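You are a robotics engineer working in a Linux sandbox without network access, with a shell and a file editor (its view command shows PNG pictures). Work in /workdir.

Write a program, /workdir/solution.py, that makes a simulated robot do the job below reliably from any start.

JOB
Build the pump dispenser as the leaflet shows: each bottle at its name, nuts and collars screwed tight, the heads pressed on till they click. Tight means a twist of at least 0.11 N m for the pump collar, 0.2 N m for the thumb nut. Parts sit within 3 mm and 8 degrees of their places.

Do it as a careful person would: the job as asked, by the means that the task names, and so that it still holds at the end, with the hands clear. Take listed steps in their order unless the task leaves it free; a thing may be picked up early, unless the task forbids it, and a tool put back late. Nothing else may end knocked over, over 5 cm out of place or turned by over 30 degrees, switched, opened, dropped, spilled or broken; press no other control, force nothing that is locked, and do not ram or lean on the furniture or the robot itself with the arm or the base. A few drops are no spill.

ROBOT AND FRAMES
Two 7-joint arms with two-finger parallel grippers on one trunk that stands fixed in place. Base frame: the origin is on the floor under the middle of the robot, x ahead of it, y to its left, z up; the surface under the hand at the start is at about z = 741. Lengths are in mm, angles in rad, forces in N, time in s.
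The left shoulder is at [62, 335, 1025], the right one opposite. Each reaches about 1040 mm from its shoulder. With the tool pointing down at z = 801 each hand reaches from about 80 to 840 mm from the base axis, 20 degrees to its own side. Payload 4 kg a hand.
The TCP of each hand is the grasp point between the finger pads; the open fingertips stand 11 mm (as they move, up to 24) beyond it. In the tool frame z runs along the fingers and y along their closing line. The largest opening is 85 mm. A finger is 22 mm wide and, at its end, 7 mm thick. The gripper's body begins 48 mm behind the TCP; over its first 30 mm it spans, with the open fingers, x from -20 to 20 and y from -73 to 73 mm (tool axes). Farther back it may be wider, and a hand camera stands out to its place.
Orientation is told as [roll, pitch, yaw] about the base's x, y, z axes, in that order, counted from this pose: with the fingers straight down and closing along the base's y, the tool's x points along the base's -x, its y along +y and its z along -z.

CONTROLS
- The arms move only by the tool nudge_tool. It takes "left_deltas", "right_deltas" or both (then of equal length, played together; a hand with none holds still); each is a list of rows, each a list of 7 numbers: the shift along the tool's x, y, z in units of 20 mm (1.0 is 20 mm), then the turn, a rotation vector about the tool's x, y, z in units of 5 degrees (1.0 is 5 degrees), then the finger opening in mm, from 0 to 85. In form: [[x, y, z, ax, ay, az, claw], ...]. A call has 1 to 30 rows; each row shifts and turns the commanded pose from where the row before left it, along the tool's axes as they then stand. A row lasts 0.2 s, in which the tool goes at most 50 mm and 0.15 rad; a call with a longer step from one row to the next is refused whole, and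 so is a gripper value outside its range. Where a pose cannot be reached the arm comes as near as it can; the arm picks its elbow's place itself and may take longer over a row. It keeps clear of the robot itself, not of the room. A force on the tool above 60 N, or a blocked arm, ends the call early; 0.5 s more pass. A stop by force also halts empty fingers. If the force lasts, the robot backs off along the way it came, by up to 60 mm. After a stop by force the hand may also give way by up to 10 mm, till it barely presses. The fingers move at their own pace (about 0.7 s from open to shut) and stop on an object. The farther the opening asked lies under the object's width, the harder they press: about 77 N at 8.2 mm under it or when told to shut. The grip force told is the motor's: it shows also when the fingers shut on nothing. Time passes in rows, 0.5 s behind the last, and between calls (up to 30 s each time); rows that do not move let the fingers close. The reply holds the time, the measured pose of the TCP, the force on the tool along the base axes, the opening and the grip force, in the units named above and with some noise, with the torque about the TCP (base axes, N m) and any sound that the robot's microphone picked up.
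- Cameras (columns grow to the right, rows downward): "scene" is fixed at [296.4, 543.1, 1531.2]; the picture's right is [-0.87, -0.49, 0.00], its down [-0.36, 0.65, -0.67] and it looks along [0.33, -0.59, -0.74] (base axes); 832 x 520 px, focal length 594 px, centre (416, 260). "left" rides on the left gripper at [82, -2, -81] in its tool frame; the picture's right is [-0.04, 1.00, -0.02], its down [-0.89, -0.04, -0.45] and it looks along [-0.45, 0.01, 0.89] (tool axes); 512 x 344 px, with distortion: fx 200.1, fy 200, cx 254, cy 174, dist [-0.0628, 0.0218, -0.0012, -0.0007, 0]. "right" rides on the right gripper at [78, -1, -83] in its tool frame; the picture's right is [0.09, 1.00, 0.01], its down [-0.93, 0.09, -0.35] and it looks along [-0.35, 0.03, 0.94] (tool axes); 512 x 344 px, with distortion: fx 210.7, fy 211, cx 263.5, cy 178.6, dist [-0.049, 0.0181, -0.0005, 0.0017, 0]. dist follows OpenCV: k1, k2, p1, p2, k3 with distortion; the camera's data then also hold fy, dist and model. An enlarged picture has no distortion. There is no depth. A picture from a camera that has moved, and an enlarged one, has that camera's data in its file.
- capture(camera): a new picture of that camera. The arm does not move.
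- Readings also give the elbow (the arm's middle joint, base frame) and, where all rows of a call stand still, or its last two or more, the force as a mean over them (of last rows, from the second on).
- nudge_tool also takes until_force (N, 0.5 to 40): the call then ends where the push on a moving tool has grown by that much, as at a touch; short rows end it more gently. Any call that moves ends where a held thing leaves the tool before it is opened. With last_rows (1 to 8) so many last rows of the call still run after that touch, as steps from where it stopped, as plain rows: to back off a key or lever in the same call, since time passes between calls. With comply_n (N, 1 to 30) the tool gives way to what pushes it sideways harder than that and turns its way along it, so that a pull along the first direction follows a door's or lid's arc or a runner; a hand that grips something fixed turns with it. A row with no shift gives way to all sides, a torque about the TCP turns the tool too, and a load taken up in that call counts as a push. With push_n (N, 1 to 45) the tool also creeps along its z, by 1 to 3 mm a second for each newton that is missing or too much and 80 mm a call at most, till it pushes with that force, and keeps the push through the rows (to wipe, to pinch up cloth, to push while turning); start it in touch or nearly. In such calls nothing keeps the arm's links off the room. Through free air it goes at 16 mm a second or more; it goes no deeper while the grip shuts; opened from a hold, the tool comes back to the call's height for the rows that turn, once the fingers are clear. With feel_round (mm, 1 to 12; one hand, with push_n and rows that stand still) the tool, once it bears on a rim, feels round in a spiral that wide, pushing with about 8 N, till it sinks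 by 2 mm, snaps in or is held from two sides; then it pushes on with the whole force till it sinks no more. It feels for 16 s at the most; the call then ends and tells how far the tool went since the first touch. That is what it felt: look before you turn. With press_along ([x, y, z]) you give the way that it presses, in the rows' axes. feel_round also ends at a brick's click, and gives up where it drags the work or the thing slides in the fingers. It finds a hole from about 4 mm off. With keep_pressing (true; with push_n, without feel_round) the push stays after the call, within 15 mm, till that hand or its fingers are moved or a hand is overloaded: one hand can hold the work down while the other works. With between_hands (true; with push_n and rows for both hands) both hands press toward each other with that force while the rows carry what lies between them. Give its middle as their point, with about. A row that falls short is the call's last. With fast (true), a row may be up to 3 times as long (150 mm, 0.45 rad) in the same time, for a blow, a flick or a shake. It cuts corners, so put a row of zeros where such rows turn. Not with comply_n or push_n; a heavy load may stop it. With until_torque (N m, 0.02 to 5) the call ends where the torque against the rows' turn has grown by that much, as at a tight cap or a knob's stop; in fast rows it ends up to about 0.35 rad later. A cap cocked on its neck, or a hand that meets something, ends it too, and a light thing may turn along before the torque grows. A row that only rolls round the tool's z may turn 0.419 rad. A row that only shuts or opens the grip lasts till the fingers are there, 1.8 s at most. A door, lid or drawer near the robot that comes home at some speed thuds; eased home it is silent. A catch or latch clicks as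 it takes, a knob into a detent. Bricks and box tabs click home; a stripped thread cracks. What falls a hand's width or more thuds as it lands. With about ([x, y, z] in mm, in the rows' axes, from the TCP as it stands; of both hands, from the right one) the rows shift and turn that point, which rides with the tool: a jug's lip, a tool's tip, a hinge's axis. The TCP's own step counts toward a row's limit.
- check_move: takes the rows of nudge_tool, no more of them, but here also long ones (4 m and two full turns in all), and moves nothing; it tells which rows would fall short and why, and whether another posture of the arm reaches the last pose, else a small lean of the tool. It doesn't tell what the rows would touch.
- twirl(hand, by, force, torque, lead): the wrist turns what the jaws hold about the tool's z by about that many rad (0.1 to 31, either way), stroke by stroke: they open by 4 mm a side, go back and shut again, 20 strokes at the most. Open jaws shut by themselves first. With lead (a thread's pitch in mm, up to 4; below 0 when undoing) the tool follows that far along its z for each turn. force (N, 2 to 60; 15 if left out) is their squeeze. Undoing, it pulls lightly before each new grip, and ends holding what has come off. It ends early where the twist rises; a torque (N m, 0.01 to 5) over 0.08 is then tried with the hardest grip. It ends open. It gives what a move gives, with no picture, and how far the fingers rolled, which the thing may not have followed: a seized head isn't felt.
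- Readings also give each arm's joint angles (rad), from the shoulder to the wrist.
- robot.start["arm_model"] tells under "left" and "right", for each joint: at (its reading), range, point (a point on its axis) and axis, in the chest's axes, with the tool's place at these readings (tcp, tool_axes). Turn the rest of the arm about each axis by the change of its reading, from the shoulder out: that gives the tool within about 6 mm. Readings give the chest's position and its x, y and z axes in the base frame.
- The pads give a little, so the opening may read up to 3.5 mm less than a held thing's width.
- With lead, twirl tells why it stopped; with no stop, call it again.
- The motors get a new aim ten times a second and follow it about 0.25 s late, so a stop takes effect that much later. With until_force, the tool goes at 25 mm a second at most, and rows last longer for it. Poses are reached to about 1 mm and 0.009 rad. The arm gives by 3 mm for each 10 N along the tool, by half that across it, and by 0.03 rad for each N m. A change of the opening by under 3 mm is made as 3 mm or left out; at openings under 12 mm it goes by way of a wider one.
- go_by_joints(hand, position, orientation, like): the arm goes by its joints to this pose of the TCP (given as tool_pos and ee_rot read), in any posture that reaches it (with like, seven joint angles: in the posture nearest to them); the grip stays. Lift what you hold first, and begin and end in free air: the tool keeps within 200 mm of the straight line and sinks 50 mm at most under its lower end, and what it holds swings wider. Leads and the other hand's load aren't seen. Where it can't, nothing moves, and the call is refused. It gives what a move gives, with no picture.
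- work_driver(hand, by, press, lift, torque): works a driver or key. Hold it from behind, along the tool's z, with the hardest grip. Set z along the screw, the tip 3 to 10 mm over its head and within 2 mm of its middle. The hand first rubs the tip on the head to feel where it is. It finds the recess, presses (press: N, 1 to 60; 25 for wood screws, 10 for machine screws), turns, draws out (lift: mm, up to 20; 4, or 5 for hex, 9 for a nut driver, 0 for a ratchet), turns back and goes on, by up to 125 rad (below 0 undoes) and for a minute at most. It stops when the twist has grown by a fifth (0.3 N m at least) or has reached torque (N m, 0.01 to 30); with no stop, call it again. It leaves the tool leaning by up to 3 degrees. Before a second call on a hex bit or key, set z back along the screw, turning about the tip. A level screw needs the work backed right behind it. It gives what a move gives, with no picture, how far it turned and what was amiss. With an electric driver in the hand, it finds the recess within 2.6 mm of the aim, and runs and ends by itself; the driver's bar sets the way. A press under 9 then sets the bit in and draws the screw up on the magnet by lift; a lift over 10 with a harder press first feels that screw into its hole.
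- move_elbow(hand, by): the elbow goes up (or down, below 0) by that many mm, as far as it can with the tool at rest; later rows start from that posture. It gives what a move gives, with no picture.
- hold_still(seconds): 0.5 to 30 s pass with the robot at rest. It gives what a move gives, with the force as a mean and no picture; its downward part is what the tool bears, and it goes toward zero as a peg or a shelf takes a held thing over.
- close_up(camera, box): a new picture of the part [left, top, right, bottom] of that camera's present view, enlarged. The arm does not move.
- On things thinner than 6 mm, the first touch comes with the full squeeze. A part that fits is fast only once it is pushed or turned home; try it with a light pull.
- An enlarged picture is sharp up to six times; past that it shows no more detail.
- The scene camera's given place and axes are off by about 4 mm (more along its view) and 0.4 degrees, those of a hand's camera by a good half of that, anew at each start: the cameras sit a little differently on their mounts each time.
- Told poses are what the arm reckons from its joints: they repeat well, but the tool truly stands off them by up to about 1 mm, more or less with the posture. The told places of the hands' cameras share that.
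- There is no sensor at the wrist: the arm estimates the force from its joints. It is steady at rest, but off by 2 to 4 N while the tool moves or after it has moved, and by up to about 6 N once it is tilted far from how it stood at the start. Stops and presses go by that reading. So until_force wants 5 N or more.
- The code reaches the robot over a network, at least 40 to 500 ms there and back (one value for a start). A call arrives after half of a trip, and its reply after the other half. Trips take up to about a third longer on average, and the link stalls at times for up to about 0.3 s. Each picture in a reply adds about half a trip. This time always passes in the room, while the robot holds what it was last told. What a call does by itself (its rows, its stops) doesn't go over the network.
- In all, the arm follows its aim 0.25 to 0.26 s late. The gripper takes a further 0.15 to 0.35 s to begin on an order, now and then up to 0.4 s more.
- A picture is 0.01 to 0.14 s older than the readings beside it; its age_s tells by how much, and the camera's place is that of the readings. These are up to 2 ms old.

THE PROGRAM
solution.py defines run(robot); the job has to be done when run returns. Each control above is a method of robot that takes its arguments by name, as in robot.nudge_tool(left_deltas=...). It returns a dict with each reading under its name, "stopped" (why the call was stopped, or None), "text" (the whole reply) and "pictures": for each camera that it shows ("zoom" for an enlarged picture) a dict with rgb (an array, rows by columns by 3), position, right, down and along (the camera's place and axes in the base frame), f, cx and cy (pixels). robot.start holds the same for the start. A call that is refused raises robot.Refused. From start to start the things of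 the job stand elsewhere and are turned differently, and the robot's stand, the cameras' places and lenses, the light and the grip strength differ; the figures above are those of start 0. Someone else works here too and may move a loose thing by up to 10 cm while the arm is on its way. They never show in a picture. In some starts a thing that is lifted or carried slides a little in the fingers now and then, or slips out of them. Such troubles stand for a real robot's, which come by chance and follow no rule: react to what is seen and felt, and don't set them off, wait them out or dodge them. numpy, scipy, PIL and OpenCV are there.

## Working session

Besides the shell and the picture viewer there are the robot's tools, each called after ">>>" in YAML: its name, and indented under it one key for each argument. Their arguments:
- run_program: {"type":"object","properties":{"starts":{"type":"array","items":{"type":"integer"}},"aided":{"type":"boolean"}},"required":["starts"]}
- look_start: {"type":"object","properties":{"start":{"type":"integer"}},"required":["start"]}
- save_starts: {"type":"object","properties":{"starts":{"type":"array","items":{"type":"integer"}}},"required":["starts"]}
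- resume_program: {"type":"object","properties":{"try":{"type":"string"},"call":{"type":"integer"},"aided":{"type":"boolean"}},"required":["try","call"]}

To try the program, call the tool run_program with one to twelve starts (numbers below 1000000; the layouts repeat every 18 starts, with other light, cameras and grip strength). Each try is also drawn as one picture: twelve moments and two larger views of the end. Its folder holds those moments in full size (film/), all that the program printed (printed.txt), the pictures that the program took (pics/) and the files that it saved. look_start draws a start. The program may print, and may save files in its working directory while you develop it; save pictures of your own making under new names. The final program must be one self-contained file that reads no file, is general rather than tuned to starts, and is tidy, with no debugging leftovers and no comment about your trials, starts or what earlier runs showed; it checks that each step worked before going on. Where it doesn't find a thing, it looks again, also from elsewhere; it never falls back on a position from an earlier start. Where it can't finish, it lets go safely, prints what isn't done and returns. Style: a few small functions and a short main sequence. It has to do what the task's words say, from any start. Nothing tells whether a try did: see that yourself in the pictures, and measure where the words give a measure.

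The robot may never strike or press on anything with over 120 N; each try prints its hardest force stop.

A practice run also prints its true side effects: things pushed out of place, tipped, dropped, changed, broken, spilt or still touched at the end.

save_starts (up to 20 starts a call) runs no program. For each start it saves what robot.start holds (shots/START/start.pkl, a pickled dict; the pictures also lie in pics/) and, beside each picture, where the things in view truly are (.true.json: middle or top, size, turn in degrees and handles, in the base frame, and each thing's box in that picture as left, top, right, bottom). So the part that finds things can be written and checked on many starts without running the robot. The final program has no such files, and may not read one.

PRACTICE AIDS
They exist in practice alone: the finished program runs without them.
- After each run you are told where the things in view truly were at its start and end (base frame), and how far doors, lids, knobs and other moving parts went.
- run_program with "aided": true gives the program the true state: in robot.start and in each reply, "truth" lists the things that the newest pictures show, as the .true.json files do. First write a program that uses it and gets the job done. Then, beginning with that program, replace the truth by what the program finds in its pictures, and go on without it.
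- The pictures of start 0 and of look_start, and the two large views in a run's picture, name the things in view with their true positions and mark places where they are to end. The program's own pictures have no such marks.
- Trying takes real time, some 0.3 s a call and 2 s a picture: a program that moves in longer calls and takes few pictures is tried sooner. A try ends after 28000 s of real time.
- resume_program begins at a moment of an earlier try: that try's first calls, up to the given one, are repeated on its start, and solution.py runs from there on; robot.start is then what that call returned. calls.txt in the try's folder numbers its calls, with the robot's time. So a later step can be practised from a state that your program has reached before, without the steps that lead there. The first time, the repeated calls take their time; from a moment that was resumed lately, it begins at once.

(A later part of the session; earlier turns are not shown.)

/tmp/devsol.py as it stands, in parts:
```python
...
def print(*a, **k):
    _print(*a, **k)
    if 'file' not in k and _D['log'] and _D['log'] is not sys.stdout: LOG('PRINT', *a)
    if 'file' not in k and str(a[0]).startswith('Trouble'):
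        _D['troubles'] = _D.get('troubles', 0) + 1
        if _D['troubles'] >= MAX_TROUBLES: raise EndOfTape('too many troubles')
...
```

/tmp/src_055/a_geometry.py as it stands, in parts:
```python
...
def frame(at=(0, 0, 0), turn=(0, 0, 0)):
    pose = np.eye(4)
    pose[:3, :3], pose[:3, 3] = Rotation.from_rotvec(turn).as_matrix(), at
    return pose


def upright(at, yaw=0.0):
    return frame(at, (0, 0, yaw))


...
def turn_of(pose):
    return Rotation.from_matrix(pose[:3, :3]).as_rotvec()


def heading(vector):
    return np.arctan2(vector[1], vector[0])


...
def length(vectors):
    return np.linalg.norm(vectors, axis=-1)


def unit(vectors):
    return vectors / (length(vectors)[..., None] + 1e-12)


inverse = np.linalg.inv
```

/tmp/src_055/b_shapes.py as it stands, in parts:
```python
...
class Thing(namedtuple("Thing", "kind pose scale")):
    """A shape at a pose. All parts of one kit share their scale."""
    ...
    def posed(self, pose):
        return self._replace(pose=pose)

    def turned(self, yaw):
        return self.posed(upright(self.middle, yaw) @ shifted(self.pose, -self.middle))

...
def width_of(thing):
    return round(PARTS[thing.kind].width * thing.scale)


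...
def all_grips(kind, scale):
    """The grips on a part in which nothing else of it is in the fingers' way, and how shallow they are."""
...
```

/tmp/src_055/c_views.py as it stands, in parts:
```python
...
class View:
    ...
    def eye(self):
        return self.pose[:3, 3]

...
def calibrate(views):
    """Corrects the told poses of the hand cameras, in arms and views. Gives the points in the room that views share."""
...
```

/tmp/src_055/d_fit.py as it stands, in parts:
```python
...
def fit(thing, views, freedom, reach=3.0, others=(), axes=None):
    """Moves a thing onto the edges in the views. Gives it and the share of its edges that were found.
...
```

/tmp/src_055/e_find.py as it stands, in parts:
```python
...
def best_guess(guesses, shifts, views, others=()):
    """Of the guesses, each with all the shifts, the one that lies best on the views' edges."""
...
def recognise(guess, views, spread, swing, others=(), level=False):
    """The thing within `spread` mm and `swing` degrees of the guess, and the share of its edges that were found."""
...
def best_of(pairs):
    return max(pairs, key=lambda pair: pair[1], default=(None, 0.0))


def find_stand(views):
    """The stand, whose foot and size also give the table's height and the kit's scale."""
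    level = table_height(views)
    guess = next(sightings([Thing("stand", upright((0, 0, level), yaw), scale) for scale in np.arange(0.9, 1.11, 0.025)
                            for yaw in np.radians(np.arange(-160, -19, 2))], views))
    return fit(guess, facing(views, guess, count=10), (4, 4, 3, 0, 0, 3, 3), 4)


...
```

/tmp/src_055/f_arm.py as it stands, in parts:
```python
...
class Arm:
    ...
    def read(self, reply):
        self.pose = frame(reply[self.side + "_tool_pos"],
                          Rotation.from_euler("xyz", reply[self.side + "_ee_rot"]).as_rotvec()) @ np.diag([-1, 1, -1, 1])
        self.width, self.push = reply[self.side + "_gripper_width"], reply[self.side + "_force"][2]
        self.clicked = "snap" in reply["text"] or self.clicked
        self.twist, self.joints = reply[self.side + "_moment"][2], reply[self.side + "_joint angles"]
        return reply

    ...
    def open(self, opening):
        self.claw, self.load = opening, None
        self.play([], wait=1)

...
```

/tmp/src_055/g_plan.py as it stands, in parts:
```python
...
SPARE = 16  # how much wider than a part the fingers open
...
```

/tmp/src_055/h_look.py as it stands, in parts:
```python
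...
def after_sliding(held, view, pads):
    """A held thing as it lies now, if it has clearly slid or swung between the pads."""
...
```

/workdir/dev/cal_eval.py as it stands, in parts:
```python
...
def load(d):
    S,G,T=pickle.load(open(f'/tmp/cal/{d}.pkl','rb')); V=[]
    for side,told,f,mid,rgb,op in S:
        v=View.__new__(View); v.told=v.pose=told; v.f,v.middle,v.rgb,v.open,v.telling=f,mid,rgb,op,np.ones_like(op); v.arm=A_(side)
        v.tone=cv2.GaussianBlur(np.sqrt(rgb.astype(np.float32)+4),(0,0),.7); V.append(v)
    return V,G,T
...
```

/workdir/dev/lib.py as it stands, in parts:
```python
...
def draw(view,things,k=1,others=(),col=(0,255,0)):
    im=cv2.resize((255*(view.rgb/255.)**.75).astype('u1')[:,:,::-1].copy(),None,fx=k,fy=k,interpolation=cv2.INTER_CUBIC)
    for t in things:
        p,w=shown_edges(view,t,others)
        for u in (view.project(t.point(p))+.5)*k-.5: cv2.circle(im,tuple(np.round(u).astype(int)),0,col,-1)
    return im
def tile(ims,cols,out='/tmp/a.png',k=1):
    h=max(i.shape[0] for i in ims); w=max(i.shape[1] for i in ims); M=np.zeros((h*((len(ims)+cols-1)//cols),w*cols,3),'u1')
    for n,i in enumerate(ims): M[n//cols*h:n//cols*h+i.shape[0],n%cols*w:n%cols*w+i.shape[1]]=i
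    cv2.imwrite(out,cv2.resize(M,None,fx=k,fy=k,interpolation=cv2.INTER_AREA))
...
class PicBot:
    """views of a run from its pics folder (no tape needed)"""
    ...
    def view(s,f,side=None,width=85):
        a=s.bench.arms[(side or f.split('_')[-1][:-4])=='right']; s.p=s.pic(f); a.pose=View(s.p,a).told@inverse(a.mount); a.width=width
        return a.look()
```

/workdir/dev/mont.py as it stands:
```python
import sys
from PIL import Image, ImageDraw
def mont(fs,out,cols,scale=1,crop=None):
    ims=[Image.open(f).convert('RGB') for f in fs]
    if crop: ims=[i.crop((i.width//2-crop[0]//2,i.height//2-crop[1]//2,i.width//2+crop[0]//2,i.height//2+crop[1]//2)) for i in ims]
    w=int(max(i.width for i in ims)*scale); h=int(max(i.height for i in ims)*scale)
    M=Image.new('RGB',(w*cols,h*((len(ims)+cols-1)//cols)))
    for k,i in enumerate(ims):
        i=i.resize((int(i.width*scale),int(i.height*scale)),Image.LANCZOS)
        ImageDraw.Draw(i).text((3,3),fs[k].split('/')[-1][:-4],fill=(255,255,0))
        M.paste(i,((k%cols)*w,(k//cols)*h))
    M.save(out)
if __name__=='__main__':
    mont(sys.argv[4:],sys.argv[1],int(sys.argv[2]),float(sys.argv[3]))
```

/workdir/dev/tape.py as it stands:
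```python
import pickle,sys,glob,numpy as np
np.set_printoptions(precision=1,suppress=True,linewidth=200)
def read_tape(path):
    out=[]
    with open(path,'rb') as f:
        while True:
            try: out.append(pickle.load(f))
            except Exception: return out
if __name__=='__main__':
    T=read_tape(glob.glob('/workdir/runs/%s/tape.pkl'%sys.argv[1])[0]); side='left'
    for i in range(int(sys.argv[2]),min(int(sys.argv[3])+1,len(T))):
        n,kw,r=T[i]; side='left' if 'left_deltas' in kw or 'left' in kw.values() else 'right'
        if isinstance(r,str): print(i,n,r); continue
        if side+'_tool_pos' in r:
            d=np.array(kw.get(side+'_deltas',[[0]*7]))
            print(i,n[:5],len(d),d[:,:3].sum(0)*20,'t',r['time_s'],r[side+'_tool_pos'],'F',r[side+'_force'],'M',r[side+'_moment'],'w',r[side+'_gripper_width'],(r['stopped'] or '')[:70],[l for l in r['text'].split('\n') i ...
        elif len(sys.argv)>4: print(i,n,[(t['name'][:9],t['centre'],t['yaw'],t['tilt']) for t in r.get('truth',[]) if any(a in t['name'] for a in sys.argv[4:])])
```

View /tmp/a.png

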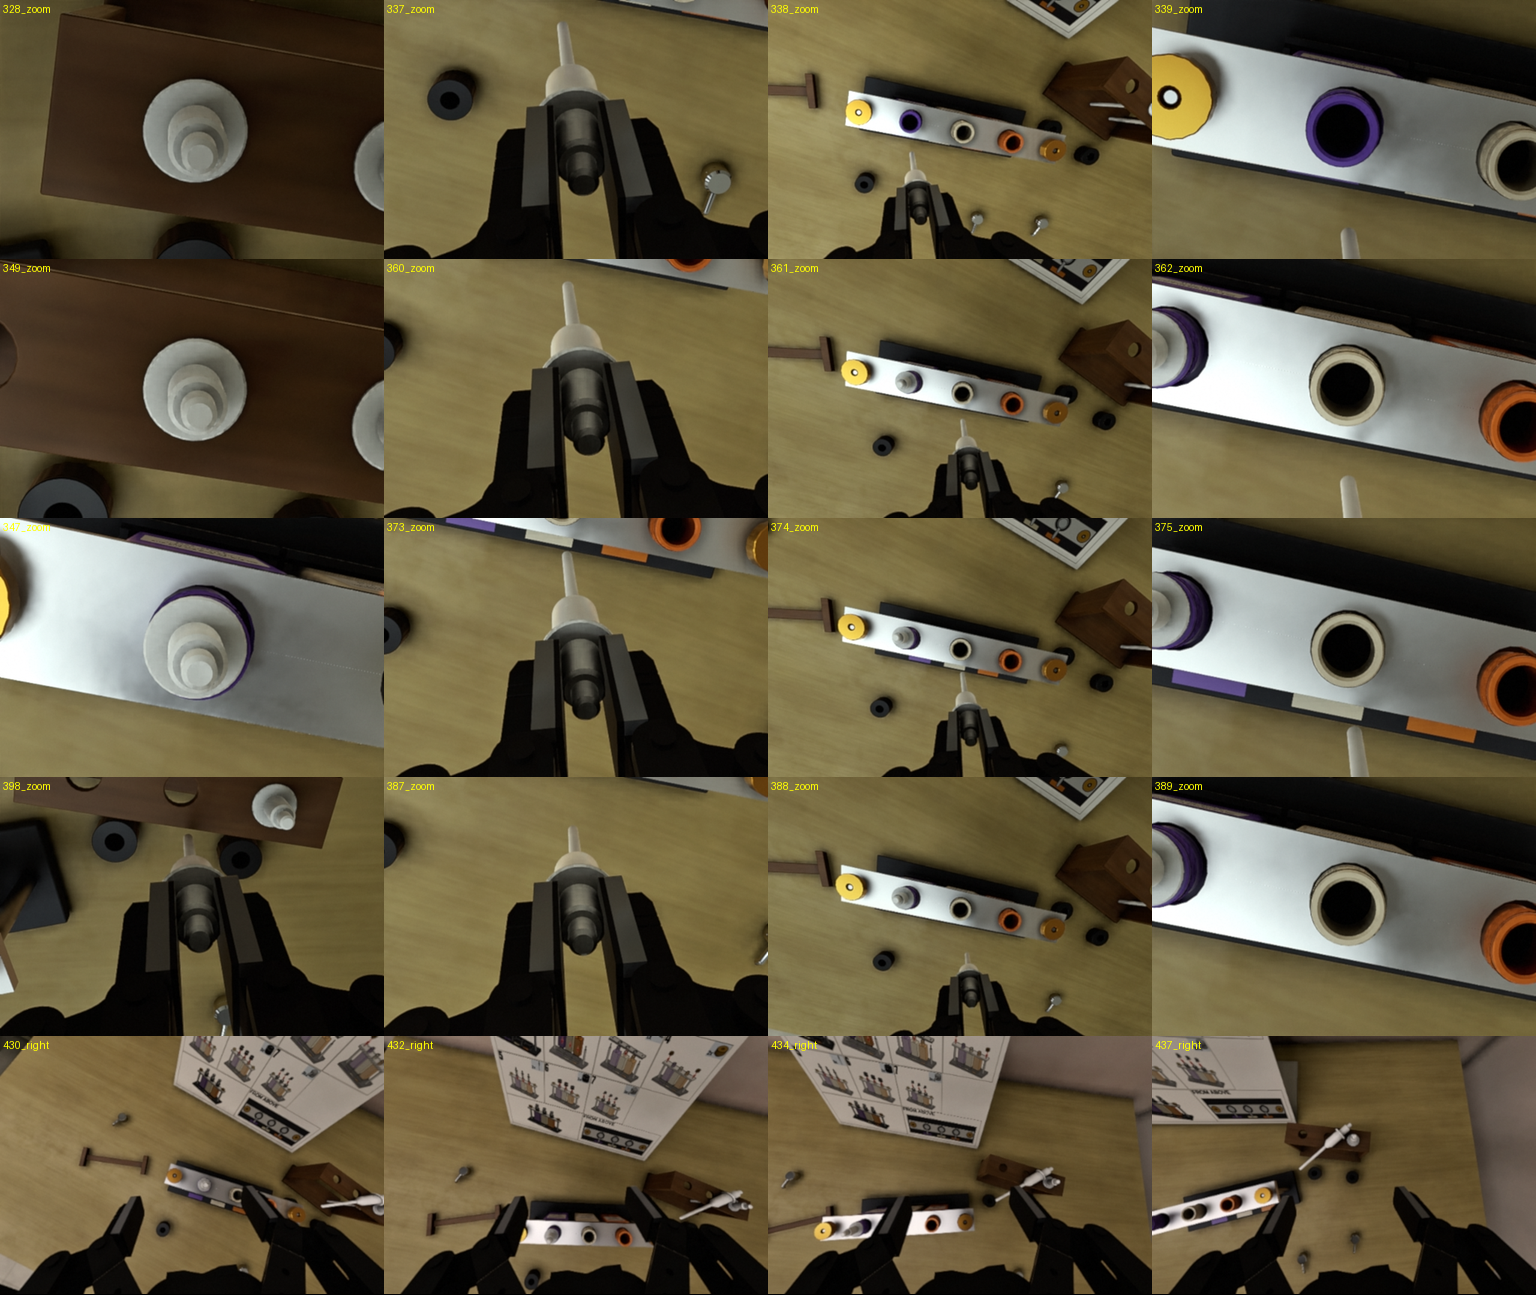

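```bash
cd /workdir && cat > /tmp/h1.py <<'E'
exec(open('/workdir/dev/lib.py').read())
def setup(folder):
    B=PicBot(folder); f='/tmp/cal_%s.pkl'%folder
    if os.path.exists(f): errs,st=pickle.load(open(f,'rb'))
    else:
        views=[B.view(f) for f in B.wide[:18]]; calibrate(views); errs=[a.mount_error for a in B.bench.arms]; st=tuple(find_stand(views)[0]); pickle.dump((errs,st),open(f,'wb'))
    for a,e in zip(B.bench.arms,errs): a.mount_error=e
    B.bench.scale=st[2]; B.bench.table=st[1][2,3]
    return B
def zv(B,n,side,width): return B.view(B.dir+'/pics/%03d_zoom.png'%n,side,width)
E
cat > /tmp/h2.py <<'E'
exec(open('/tmp/h1.py').read())
B=setup('056_start1024'); a=B.bench.arms[1]; print(B.bench.scale,B.bench.table,a.mount_error[:3,3],np.degrees(turn_of(a.mount_error)))
for n in (328,337,349,360,373,387,398):
    v=zv(B,n,'right',12); print(n,a.pose[:3,3],'tilt',np.degrees(np.arcsin(a.pose[2,0])).round(1),np.degrees(np.arcsin(a.pose[2,1])).round(1),'yaw',np.degrees(heading(a.pose[:,0])).round(1))
E
ls shots | tr '\n' ' '
```

```text
0 1 10 1000 1001 1002 1003 1004 1005 1006 1007 1008 1009 1010 1011 11 12 13 14 15 16 17 18 1800 1801 1802 19 2 20 21 22 23 3 36 37 38 39 4 40 41 5 6 7 8 9 900000 900001 900005 
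```

>>> save_starts:
  starts: [1024,1025,1026,1027,1028,1029,1030,1031,1032,1033,1034,1035]

```text
shots/1024: start.pkl, pics/000_scene.true.json, pics/000_right.true.json, pics/000_left.true.json
shots/1025: start.pkl, pics/000_scene.true.json, pics/000_right.true.json, pics/000_left.true.json
shots/1026: start.pkl, pics/000_scene.true.json, pics/000_right.true.json, pics/000_left.true.json
shots/1027: start.pkl, pics/000_scene.true.json, pics/000_right.true.json, pics/000_left.true.json
shots/1028: start.pkl, pics/000_scene.true.json, pics/000_right.true.json, pics/000_left.true.json
shots/1029: start.pkl, pics/000_scene.true.json, pics/000_right.true.json, pics/000_left.true.json
shots/1030: start.pkl, pics/000_scene.true.json, pics/000_right.true.json, pics/000_left.true.json
shots/1031: start.pkl, pics/000_scene.true.json, pics/000_right.true.json, pics/000_left.true.json
shots/1032: start.pkl, pics/000_scene.true.json, pics/000_right.true.json, pics/000_left.true.json
shots/1033: start.pkl, pics/000_scene.true.json, pics/000_right.true.json, pics/000_left.true.json
shots/1034: start.pkl, pics/000_scene.true.json, pics/000_right.true.json, pics/000_left.true.json
shots/1035: start.pkl, pics/000_scene.true.json, pics/000_right.true.json, pics/000_left.true.json
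```

```bash
cd /workdir && python3 /tmp/h2.py; for s in 1025 1026 1033; do echo == $s; ls runs/056_start$s/pics/*.png | xargs -n1 basename | sort -n | tr '\n' ' ' | sed 's/\.png//g; s/_zoom/z/g; s/_left/L/g; s/_right/R/g' | cut -c110-520; done
```

```text
1.0472939092669298 739.6844330540096 [-1.   0.2 -2.3] [-0.1  0.1 -0.3]
328 [ 716.4 -306.7  927.7] tilt 7.5 -0.0 yaw -2.9
337 [ 602.6  -55.6 1024. ] tilt 7.3 0.0 yaw 18.8
349 [ 702.6 -354.7  928.3] tilt 7.8 -0.2 yaw -2.7
360 [ 609.3 -117.4 1024.2] tilt 7.5 -0.1 yaw 19.2
373 [ 596.8 -123.6 1011.2] tilt 11.0 0.2 yaw 19.6
387 [ 602.8 -121.9 1012.7] tilt 4.8 0.5 yaw 19.4
398 [ 729.8 -355.7  987.5] tilt 4.6 0.1 yaw -2.2
== 1025
 060z 074z 078z 090z 091z 101z 103z 115z 116z 124z 126z 137z 139z 148z 150z 159z 160z 169z 171z 182z 183z 201z 238z 239z 242z 253z 254z 270z 304z 305z 308z 318z 319z 320z 329z 331z 341z 342z 343z 355z 356z 357z 367z 368z 369z 379z 387L 389L 391L 393L 395L 397L 399L 401L 403L 406R 409R 411R 413R 415R 417R 419R 421R 423R 426z 428z 430z 440L 442L 444L 446L 448L 450L 452L 454L 456L 459R 461R 463R 465R 467R 470R 
== 1026
 059z 074z 076z 088z 089z 101z 102z 115z 116z 126z 135L 137L 140L 142L 144L 146L 148L 151L 153L 156R 159R 161R 163R 165R 167R 170R 172R 174R 178z 180z 182z 185z 195z 196z 204z 206z 217z 218z 225z 227z 238z 239z 247z 251z 261z 262z 270z 273z 284z 285z 300z 354z 355z 358z 368z 369z 386z 420z 421z 424z 433z 434z 435z 444z 446z 456z 457z 458z 466z 468z 479z 480z 481z 489z 492z 502z 503z 504z 523z 542z 543z 546z 
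== 1033
 059z 073z 075z 087z 088z 100z 101z 113z 114z 124z 127z 138z 139z 148z 150z 161z 162z 174z 175z 187z 188z 201z 210L 212L 214L 216L 218L 221L 223L 225L 227L 231R 233R 235R 237R 239R 241R 243R 246R 248R 252z 254z 256z 259z 269z 270z 279z 282z 292z 293z 302z 305z 316z 317z 332z 363z 364z 367z 377z 378z 392z 423z 424z 427z 435z 436z 437z 445z 447z 458z 459z 460z 466z 468z 478z 479z 480z 488z 491z 501z 502z 503z 
```

```bash
cd /workdir && cat >> /tmp/h1.py <<'E'
def side_of(B,n):
    p=json.load(open(B.dir+'/pics/%03d_zoom.png'.replace('png','json')%n)); best=[]
    for side in ('left','right'):
        zv(B,n,side,20); a=B.bench.arms[side=='right']; best.append((abs(a.pose[2,1]),side))
    return min(best)[1]
def held_case(B,kind,npick,nhold):
    b=B.bench; side=side_of(B,nhold); a=b.arms[side=='right']; proto=Thing(kind,np.eye(4),b.scale); w=width_of(proto)
    v=zv(B,npick,side,w+SPARE); P=a.pose.copy(); z=b.table+{'pump':12,'bottle':0}[kind]*b.scale
    tilt=np.arcsin(P[2,0]); spot=P[:3,3]+32*unit(P[:3,0]*(1,1,0))
    g=Thing(kind,upright((*spot[:2],z)),b.scale)
    t,s=best_of(recognise(g.turned(y),[v],12,10) for y in np.radians(range(0,180,15) if kind=='bottle' else [0]))
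    grips,sh=all_grips(kind,b.scale); poses=t.pose@grips
    cost=np.array([length(turn_of(inverse(P)@p))*100+abs((P[2,3]-45-p[2,3]+5)%10-5)*.3 for p in poses]); G=poses[cost.argmin()]
    v=zv(B,nhold,side,w-1); a.load=t.posed(inverse(G)@t.pose); held=a.held; a.load=None
    return a,v,held,s,sh[cost.argmin()]
def report(a,v,held):
    pads=a.pose@frame((0,0,10)); most=12
    swung = [held.posed(pads @ frame(turn=(0, swing, 0)) @ inverse(pads) @ held.pose) for swing in np.radians(np.arange(-most, most + 1, 1.5))]
    guess = best_guess(swung, np.mgrid[-8:9, 0:1, -8:9].reshape(3, -1).T @ pads[:3, :3].T, [v])
    kept, ks = fit(held, [v], (0.5, 0.5, 0.5, 0.3, 0.5, 0.3, 0), 1.2, axes=pads)
    slid, ss = fit(guess, [v], (4, 0.5, 4, 0.3, 4, 0.3, 0), 1.5, axes=pads)
    d=lambda t:(lambda D:'%s %.1f'%(D[:3,3].round(1),np.degrees(turn_of(D))[1]))(inverse(pads)@t.pose@inverse(held.pose)@pads)
    out=after_sliding(held,v,pads)
    print('kept %.2f %s | slid %.2f %s | out %s'%(ks,d(kept),ss,d(slid),d(out))); return kept,slid
E
cat > /tmp/h3.py <<'E'
exec(open('/tmp/h1.py').read())
ims=[]
for s,L in ((1024,[('pump',328,337),('pump',349,360)]),(1025,[('pump',308,318),('pump',331,341)]),(1026,[('bottle',76,88)]),(1033,[('bottle',127,138),('bottle',150,161)])):
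    B=setup('056_start%d'%s)
    for a in B.bench.arms: print(s,a.side,a.mount_error[:3,3],np.degrees(turn_of(a.mount_error)))
    for k,p,h in L:
        a,v,held,sh,shal=held_case(B,k,p,h); print(s,h,a.side,'%.2f'%sh,shal,end=' '); kept,slid=report(a,v,held)
        if (k,p,h)==L[-1]: ims+=[draw(v,[held]),draw(v,[kept]),draw(v,[slid])]
tile(ims,3)
E
python3 /tmp/h3.py
```

```text
1024 left [ 2.2 -1.2  1. ] [-0.1 -0.2  0.2]
1024 right [-1.   0.2 -2.3] [-0.1  0.1 -0.3]
1024 337 right 0.57 0.0 kept 0.72 [-0.4 -0.1 -0.2] -0.1 | slid 0.82 [-6.6  0.1  8. ] 1.1 | out [-0.4 -0.1 -0.2] -0.1
1024 360 right 0.64 0.0 kept 0.59 [-0.  -0.3  0.1] 0.1 | slid 0.84 [-5.5 -0.1  7.5] 1.2 | out [-0.  -0.3  0.1] 0.1
1025 left [-0.9  1.5  1.3] [-0.  0. -0.]
1025 right [-1.  -0.   1.7] [-0.2 -0.1 -0. ]
1025 318 right 0.76 0.0 kept 0.79 [-0.1  0.   0.2] -0.2 | slid 0.85 [-1.1  0.1  1.9] -2.4 | out [-0.1  0.   0.2] -0.2
1025 341 right 0.78 2.0 kept 0.61 [0.1 0.  0.1] -0.3 | slid 0.86 [-0.7 -0.   0.6] -2.8 | out [0.1 0.  0.1] -0.3
1026 left [ 1.3 -2.5  1.3] [0.3 0.1 0. ]
1026 right [-1.6 -0.1  0.3] [0.2 0.2 0.1]
1026 88 left 0.96 0.0 kept 0.65 [-0.6 -0.3  0.9] -0.3 | slid 0.68 [-3.7  0.   2.1] 1.7 | out [-0.6 -0.3  0.9] -0.3
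1033 left [ 0.7 -1.1  2.3] [-0.3 -0.1 -0.1]
1033 right [ 3.   1.2 -0.2] [-0.3 -0.1  0.2]
1033 138 left 0.67 0.0 kept 0.61 [ 0.5 -0.   0.3] 0.1 | slid 0.61 [ 0.4 -0.   0.4] 0.1 | out [ 0.5 -0.   0.3] 0.1
1033 161 left 0.99 0.0 kept 0.65 [0.5 0.6 0.6] -1.3 | slid 0.67 [ 4.5 -0.1 -5.6] -2.8 | out [0.5 0.6 0.6] -1.3
```

View /tmp/a.png

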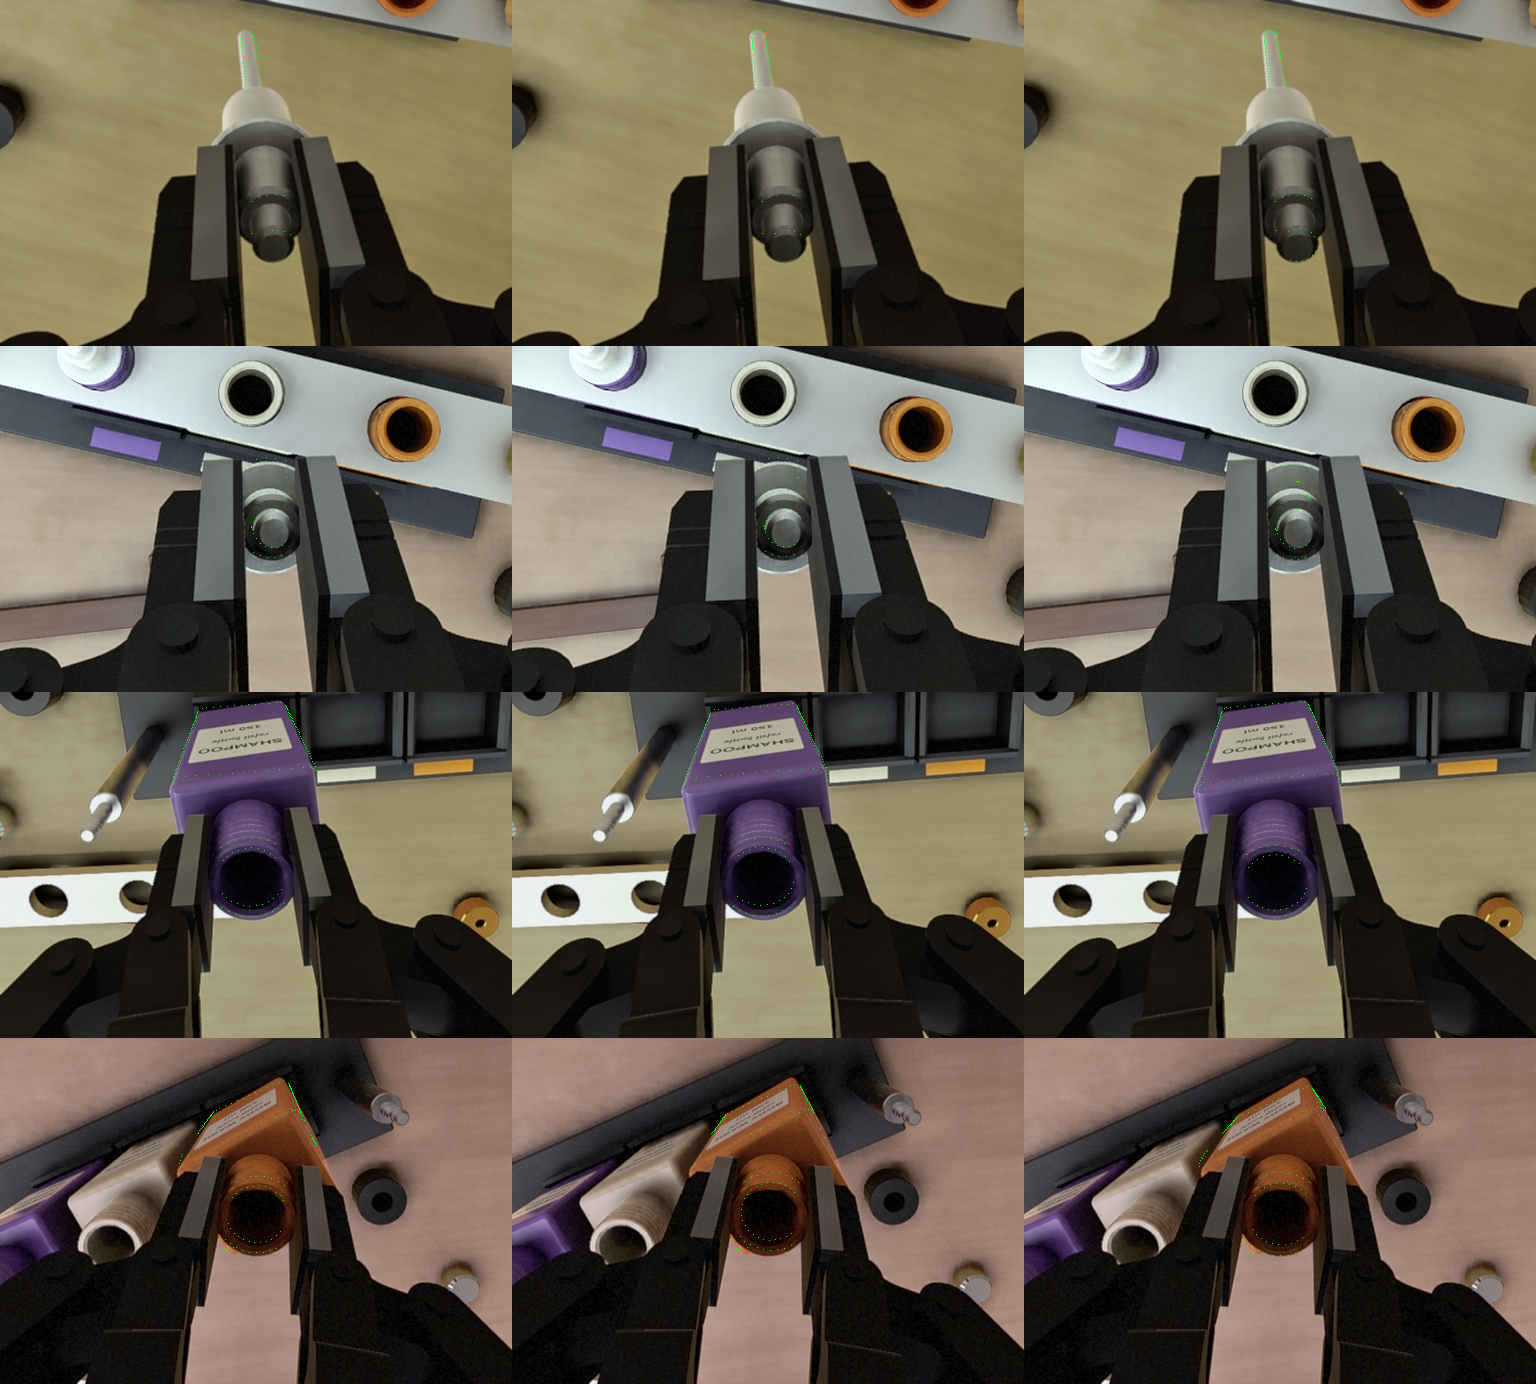

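```bash
cd /workdir; cat > /tmp/h2.py <<'E'
exec(open('/tmp/h1.py').read())
for s,side,ns in ((1025,'right',(318,331,341,355,367,379)),(1026,'left',(76,88,101,115,126,185,195)),(1033,'left',(150,161,174,187,201,259,269))):
  B=setup('056_start%d'%s); a=B.bench.arms[side=='right']; print(s,B.bench.scale,B.bench.table)
  for n in ns:
    v=zv(B,n,side,12); print('  ',n,a.pose[:3,3],'tilt',np.degrees(np.arcsin(a.pose[2,0])).round(1),np.degrees(np.arcsin(a.pose[2,1])).round(1),'yaw',np.degrees(heading(a.pose[:,0])).round(1))
E
python3 /tmp/h2.py; t(){ awk -v a=$2 -v b=$3 '$1>=a && $1<=b {printf "%s:%.1f%s ", $1,$2-p,substr($4,1,2)=="nu"?"":substr($4,1,2)} {p=$2}' runs/056_start$1/calls.txt; echo; }; t 1025 296 335; t 1026 68 112; t 1033 130 178; cd runs; python3 ../dev/mont.py /tmp/a.png 4 0.75 056_start1025/pics/{341,355,367,379}_zoom.png 056_start1026/pics/{088,089,101,115}_zoom.png 056_start1033/pics/{161,162,174,187}_zoom.png 056_start1033/pics/{087,088,100,113}_zoom.png
```

```text
1025 0.9340275098166501 747.732138115988
   318 [ 618.   102.6 1007.1] tilt 29.5 0.6 yaw 44.8
   331 [ 827.7 -152.5  926.1] tilt 29.8 0.3 yaw 16.4
   341 [ 607.6   63.9 1006.9] tilt 30.0 0.2 yaw 15.0
   355 [ 624.7   38.2 1001.3] tilt 32.9 0.3 yaw 59.9
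   367 [ 604.1   75.3 1008.9] tilt 38.6 0.2 yaw -0.6
   379 [ 857.7 -143.4  989.4] tilt 38.4 0.3 yaw 16.7
1026 1.0348354770822947 741.07437313852
   76 [629.9 369.4 913.2] tilt 7.3 0.0 yaw -29.8
   88 [675.   33.1 910.9] tilt 7.6 -0.1 yaw -0.9
   101 [674.3  32.2 911.6] tilt 7.9 -0.1 yaw -0.5
   115 [674.1  31.1 911.3] tilt 7.8 0.2 yaw -1.1
   126 [658.4 351.8 898.3] tilt 12.0 -0.1 yaw -31.2
   185 [630.4 340.2 912.8] tilt 7.7 -0.1 yaw 17.0
   195 [671.8  29.9 909.3] tilt 8.0 -0.2 yaw 44.4
1033 0.9611239677558261 735.7766382394707
   150 [667.1 251.2 901. ] tilt 15.1 0.1 yaw -55.6
   161 [ 671.8 -133.4  897.8] tilt 15.1 0.1 yaw -19.8
   174 [ 670.  -133.4  898.3] tilt 16.2 0.1 yaw -20.3
   187 [ 669.8 -132.5  898.6] tilt 17.3 0.2 yaw -20.2
   201 [686.4 224.  887.4] tilt 21.9 0.4 yaw -56.1
   259 [689.4 255.3 901.5] tilt 22.7 -0.1 yaw -87.0
   269 [ 671.1 -128.5  895.9] tilt 22.4 -0.1 yaw -64.2
296:4.9 297:0.6cl 298:0.9cl 299:0.8cl 300:2.5 301:1.8 302:1.5 303:6.6 304:1.5 305:1.6 306:1.4 307:1.4 308:3.0 309:4.1 310:0.5cl 311:0.8cl 312:1.0cl 313:2.4 314:3.2 315:1.6 316:1.4 317:9.7 318:1.4 319:3.1 320:3.6 321:0.5cl 322:0.8cl 323:0.9cl 324:2.5 325:1.7 326:3.1 327:1.6 328:1.6 329:21.3 330:1.6 331:3.0 332:3.6 333:0.5cl 334:1.9 335:2.7 
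68:5.4 69:0.1cl 70:0.2cl 71:1.6 72:1.2 73:1.2 74:1.7 75:1.1 76:1.0 77:1.0 78:1.2 79:1.4 80:1.8 81:0.0cl 82:0.3cl 83:1.6 84:1.2 85:1.1 86:1.8 87:1.2 88:1.2 89:16.8 90:1.0 91:1.2 92:1.8 93:0.0cl 94:0.3cl 95:1.6 96:1.8 97:1.1 98:1.2 99:16.8 100:1.2 101:1.3 102:4.8 103:0.1cl 104:1.3 105:1.2 106:2.4 107:1.2 108:1.4 109:1.3 110:4.4 111:0.1ca 112:3.5 
130:0.7 131:1.0 132:0.9 133:6.7 134:0.1cl 135:0.2cl 136:1.3 137:1.2 138:1.1 139:1.8 140:1.1 141:1.2 142:0.9 143:1.0 144:1.2 145:1.9 146:0.1cl 147:0.1cl 148:1.4 149:1.7 150:1.0 151:1.1 152:1.0 153:16.7 154:1.0 155:1.2 156:1.7 157:0.1cl 158:0.1cl 159:1.4 160:1.2 161:1.1 162:1.8 163:1.1 164:1.2 165:16.7 166:1.0 167:1.0 168:1.1 169:6.8 170:0.0cl 171:1.3 172:1.1 173:2.4 174:1.1 175:1.4 176:1.5 177:3.8 178:0.1ca 
```

View /tmp/a.png

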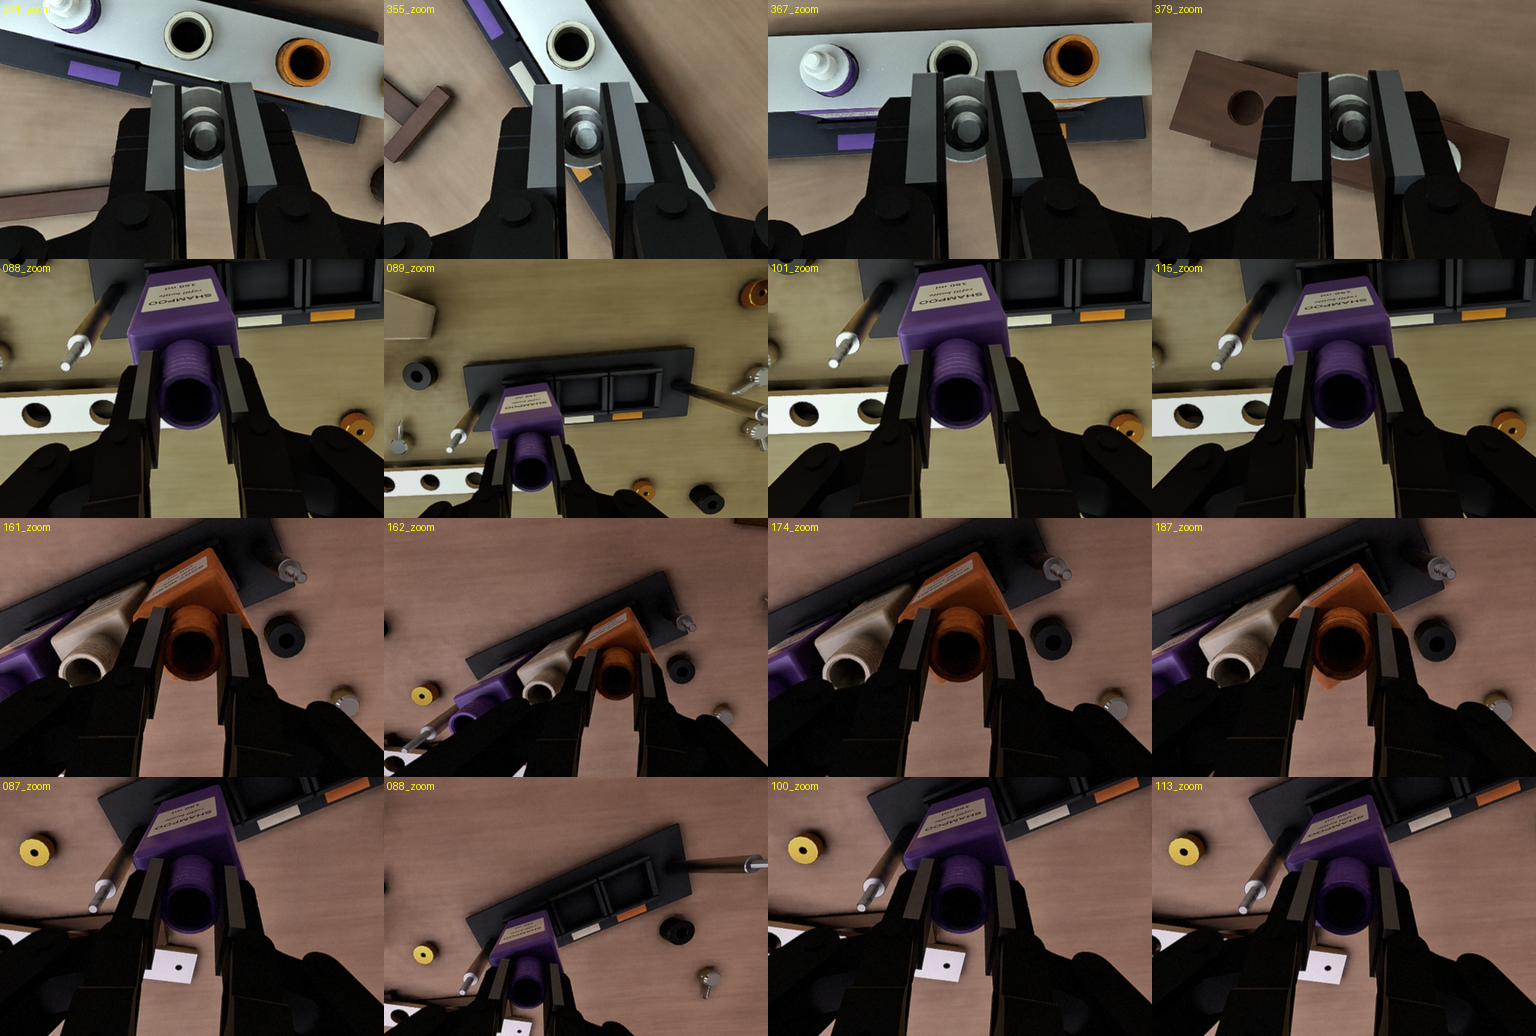

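```bash
cd /workdir && for d in runs/04[6-9]_* runs/05[0-5]_*; do [ -f $d/log.txt ] && echo "$(basename $d): $(grep -E " INSERT " $d/log.txt | grep -v head | grep -c . ) inserts; retries: $(grep -E " INSERT " $d/log.txt | grep -v head | grep True | awk '{printf "%s %s%s, ", $4,$5,$6}')"; done; grep -E " INSERT " runs/053_start1012/log.txt | head -3; cat dev/cal_eval.py; diff /tmp/src_053/c_views.py src/c_views.py
```

```text
046_start1002: 12 inserts; retries: 
046_start1003: 12 inserts; retries: 
046_start1005: 13 inserts; retries: left nut1, 
046_start1006: 13 inserts; retries: right collar1, 
046_start1008: 15 inserts; retries: left bottle3, left bottle3, 
046_start1011: 12 inserts; retries: 
047_start1002: 12 inserts; retries: 
048_start1002: 12 inserts; retries: 
049_start1005: 0 inserts; retries: 
049_start1011: 0 inserts; retries: 
050_start1002: 0 inserts; retries: 
050_start1011: 0 inserts; retries: 
051_start1005: 4 inserts; retries: 
051_start1011: 4 inserts; retries: 
052_start1000: 19 inserts; retries: 
052_start1001: 20 inserts; retries: 
053_start1012: 13 inserts; retries: right collar2, 
053_start1013: 14 inserts; retries: left bottle2, left collar1, 
053_start1014: 12 inserts; retries: 
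053_start1015: 12 inserts; retries: 
053_start1016: 13 inserts; retries: right collar3, 
053_start1017: 12 inserts; retries: 
053_start1018: 15 inserts; retries: right bar1, right collar2, 
053_start1019: 15 inserts; retries: left bar1, left bar1, 
053_start1020: 22 inserts; retries: right bar1, right bar1, 
053_start1021: 13 inserts; retries: right bar1, 
053_start1022: 17 inserts; retries: left bottle2, left bottle3, left bottle3, left nut1, 
053_start1023: 12 inserts; retries: 
054_start1000: 4 inserts; retries: 
054_start1001: 17 inserts; retries: 
054_start1015: 6 inserts; retries: right bottle1, 
054_start1019: 6 inserts; retries: 
054_start1020: 16 inserts; retries: right collar3, 
054_start1022: 16 inserts; retries: left bottle2, left bottle2, left nut1, right collar3, 
055_start1000: 5 inserts; retries: 
055_start1019: 5 inserts; retries: 
  67  160.8 INSERT left bottle 1 -60 False
  85  187.9 INSERT left bottle 2 0 False
 106  222.0 INSERT left bottle 3 60 False
exec(open('/workdir/dev/lib.py').read())
class A_: 
    def __init__(s,side): s.side=side; s.sign=1 if side=='left' else -1
def load(d):
    S,G,T=pickle.load(open(f'/tmp/cal/{d}.pkl','rb')); V=[]
    for side,told,f,mid,rgb,op in S:
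        v=View.__new__(View); v.told=v.pose=told; v.f,v.middle,v.rgb,v.open,v.telling=f,mid,rgb,op,np.ones_like(op); v.arm=A_(side)
        v.tone=cv2.GaussianBlur(np.sqrt(rgb.astype(np.float32)+4),(0,0),.7); V.append(v)
    return V,G,T
def matches(d,V):
    p=f'/tmp/cal/{d}.m'
    if not os.path.exists(p): pickle.dump(shared_spots(V),open(p,'wb'))
    return pickle.load(open(p,'rb'))
def true_stand(T):
    return [t for t in true_things([x for x in T if 'stand' in x['name']])][0]
def errors(G,E,table,scale):
    out={'left':[],'right':[]}
    for side,told,ray,xy,h,seated in G:
        P=told@E[int(side=='right')]; r=P[:3,:3]@ray; p=P[:3,3]+r*(table+h*scale-P[2,3])/r[2]; out[side].append(p[:2]-xy)
    return [np.array(out[s]).reshape(-1,2) for s in out]
def judge(V,G,T,E):
    for v in V: v.pose=v.told@E[int(v.arm.side=='right')]
    g=true_stand(T); s,share=fit(g,facing(V,g,count=10),(4,4,3,0,0,3,3),4)
    return [np.sqrt((e**2).sum(1).mean()) for e in errors(G,E,s.at[2],s.scale)],s.at[2]-g.at[2],share
def solve(V,numbers,rays,prior=np.full(6,10.),cross=True,tol=.0012):
    told=np.array([v.told for v in V]); own=np.array([v.arm.side=='right' for v in V])*1
    points,miss=crossings(told,numbers,rays); good=(abs(miss)<.03)&(abs(points[:,2]-830)<170)
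    if not cross: good&=own[numbers[:,0]]==own[numbers[:,1]]
    numbers,rays=numbers[good],rays[good]
    E=lambda x:np.array([frame(y[:3],y[3:]/500) for y in x.reshape(2,6)])
    f=lambda x:np.r_[crossings(told@E(x)[own],numbers,rays)[1]/tol,x/np.tile(prior,2)]
    x=least_squares(f,np.zeros(12),loss='soft_l1').x; x=least_squares(f,x,loss='cauchy').x
    return E(x)
D=open('/tmp/l.txt').read().split()
def report(methods,D=D,show=True):
    R=[]
    for d in D:
        V,G,T=load(d); m=matches(d,V); row=[judge(V,G,T,f(V,*m)) for f in methods.values()]
        R.append([[*r[0],r[1],r[2]] for r in row])
        if show: print(d[9:].rjust(5),*['| %.1f %.1f z%+.1f %.2f'%tuple(r) for r in R[-1]],flush=True)
    R=np.array(R)
    for i,k in enumerate(methods): e=R[:,i,:2]; print(k,'rms %.2f'%np.sqrt(np.nanmean(e**2)),'worst',np.sort(e[np.isfinite(e)])[-4:],'z %.2f+-%.2f'%(R[:,i,2].mean(),R[:,i,2].std()),'share %.3f'%R[:,i,3].mean())
101,102c101,102
<     """The error of a hand camera's told pose, and the points in the room that its views share."""
<     told = np.array([view.told for view in views])
---
>     """Corrects the told poses of the hand cameras, in arms and views. Gives the points in the room that views share."""
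>     told, owners = np.array([view.told for view in views]), [int(view.arm.sign < 0) for view in views]
104,106d103
<     points, miss = crossings(told, numbers, rays)
<     good = (abs(miss) < 0.03) & (abs(points[:, 2] - 830) < 170)
<     numbers, rays = numbers[good], rays[good]
108,110c105,106
<     def misfit(x):
<         miss = crossings(told @ frame(x[:3], x[3:] / 500), numbers, rays)[1]
<         return np.r_[miss / 0.0012, x / 10]
---
>     def errors(x, size):
>         return np.array([frame(shift, turn / 500) for shift, turn in size * x.reshape(-1, 2, 3)])
112,116c108,121
<     x = least_squares(misfit, np.zeros(6), loss="soft_l1").x
<     x = least_squares(misfit, x, loss="cauchy").x
<     error = frame(x[:3], x[3:] / 500)
<     points, miss = crossings(told @ error, numbers, rays)
<     return error, points[abs(miss) < 0.002]
---
>     def meet(x):
>         """The crossings with some errors of the two mounts and smaller ones of each pose of an arm."""
>         return crossings(told @ errors(x[12:], 0.25) @ errors(x[:12], 2)[owners], numbers, rays)
> 
>     x = np.zeros(12 + 6 * len(views))
>     for tolerance in (0.006, 0.0025, 0.0012, 0.0012):
>         points, miss = meet(x)
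>         good = (abs(miss) < 5 * tolerance) & (abs(points[:, 2] - 830) < 170)
>         numbers, rays = numbers[good], rays[good]
>         x = improve(lambda x: meet(x)[1] / tolerance, x, 0.4)
>     for view, error in zip(views, errors(x[:12], 2)[owners]):
>         view.arm.mount_error, view.pose = error, view.told @ error
>     points, miss = meet(x)
>     return points[abs(miss) < 0.002]
```

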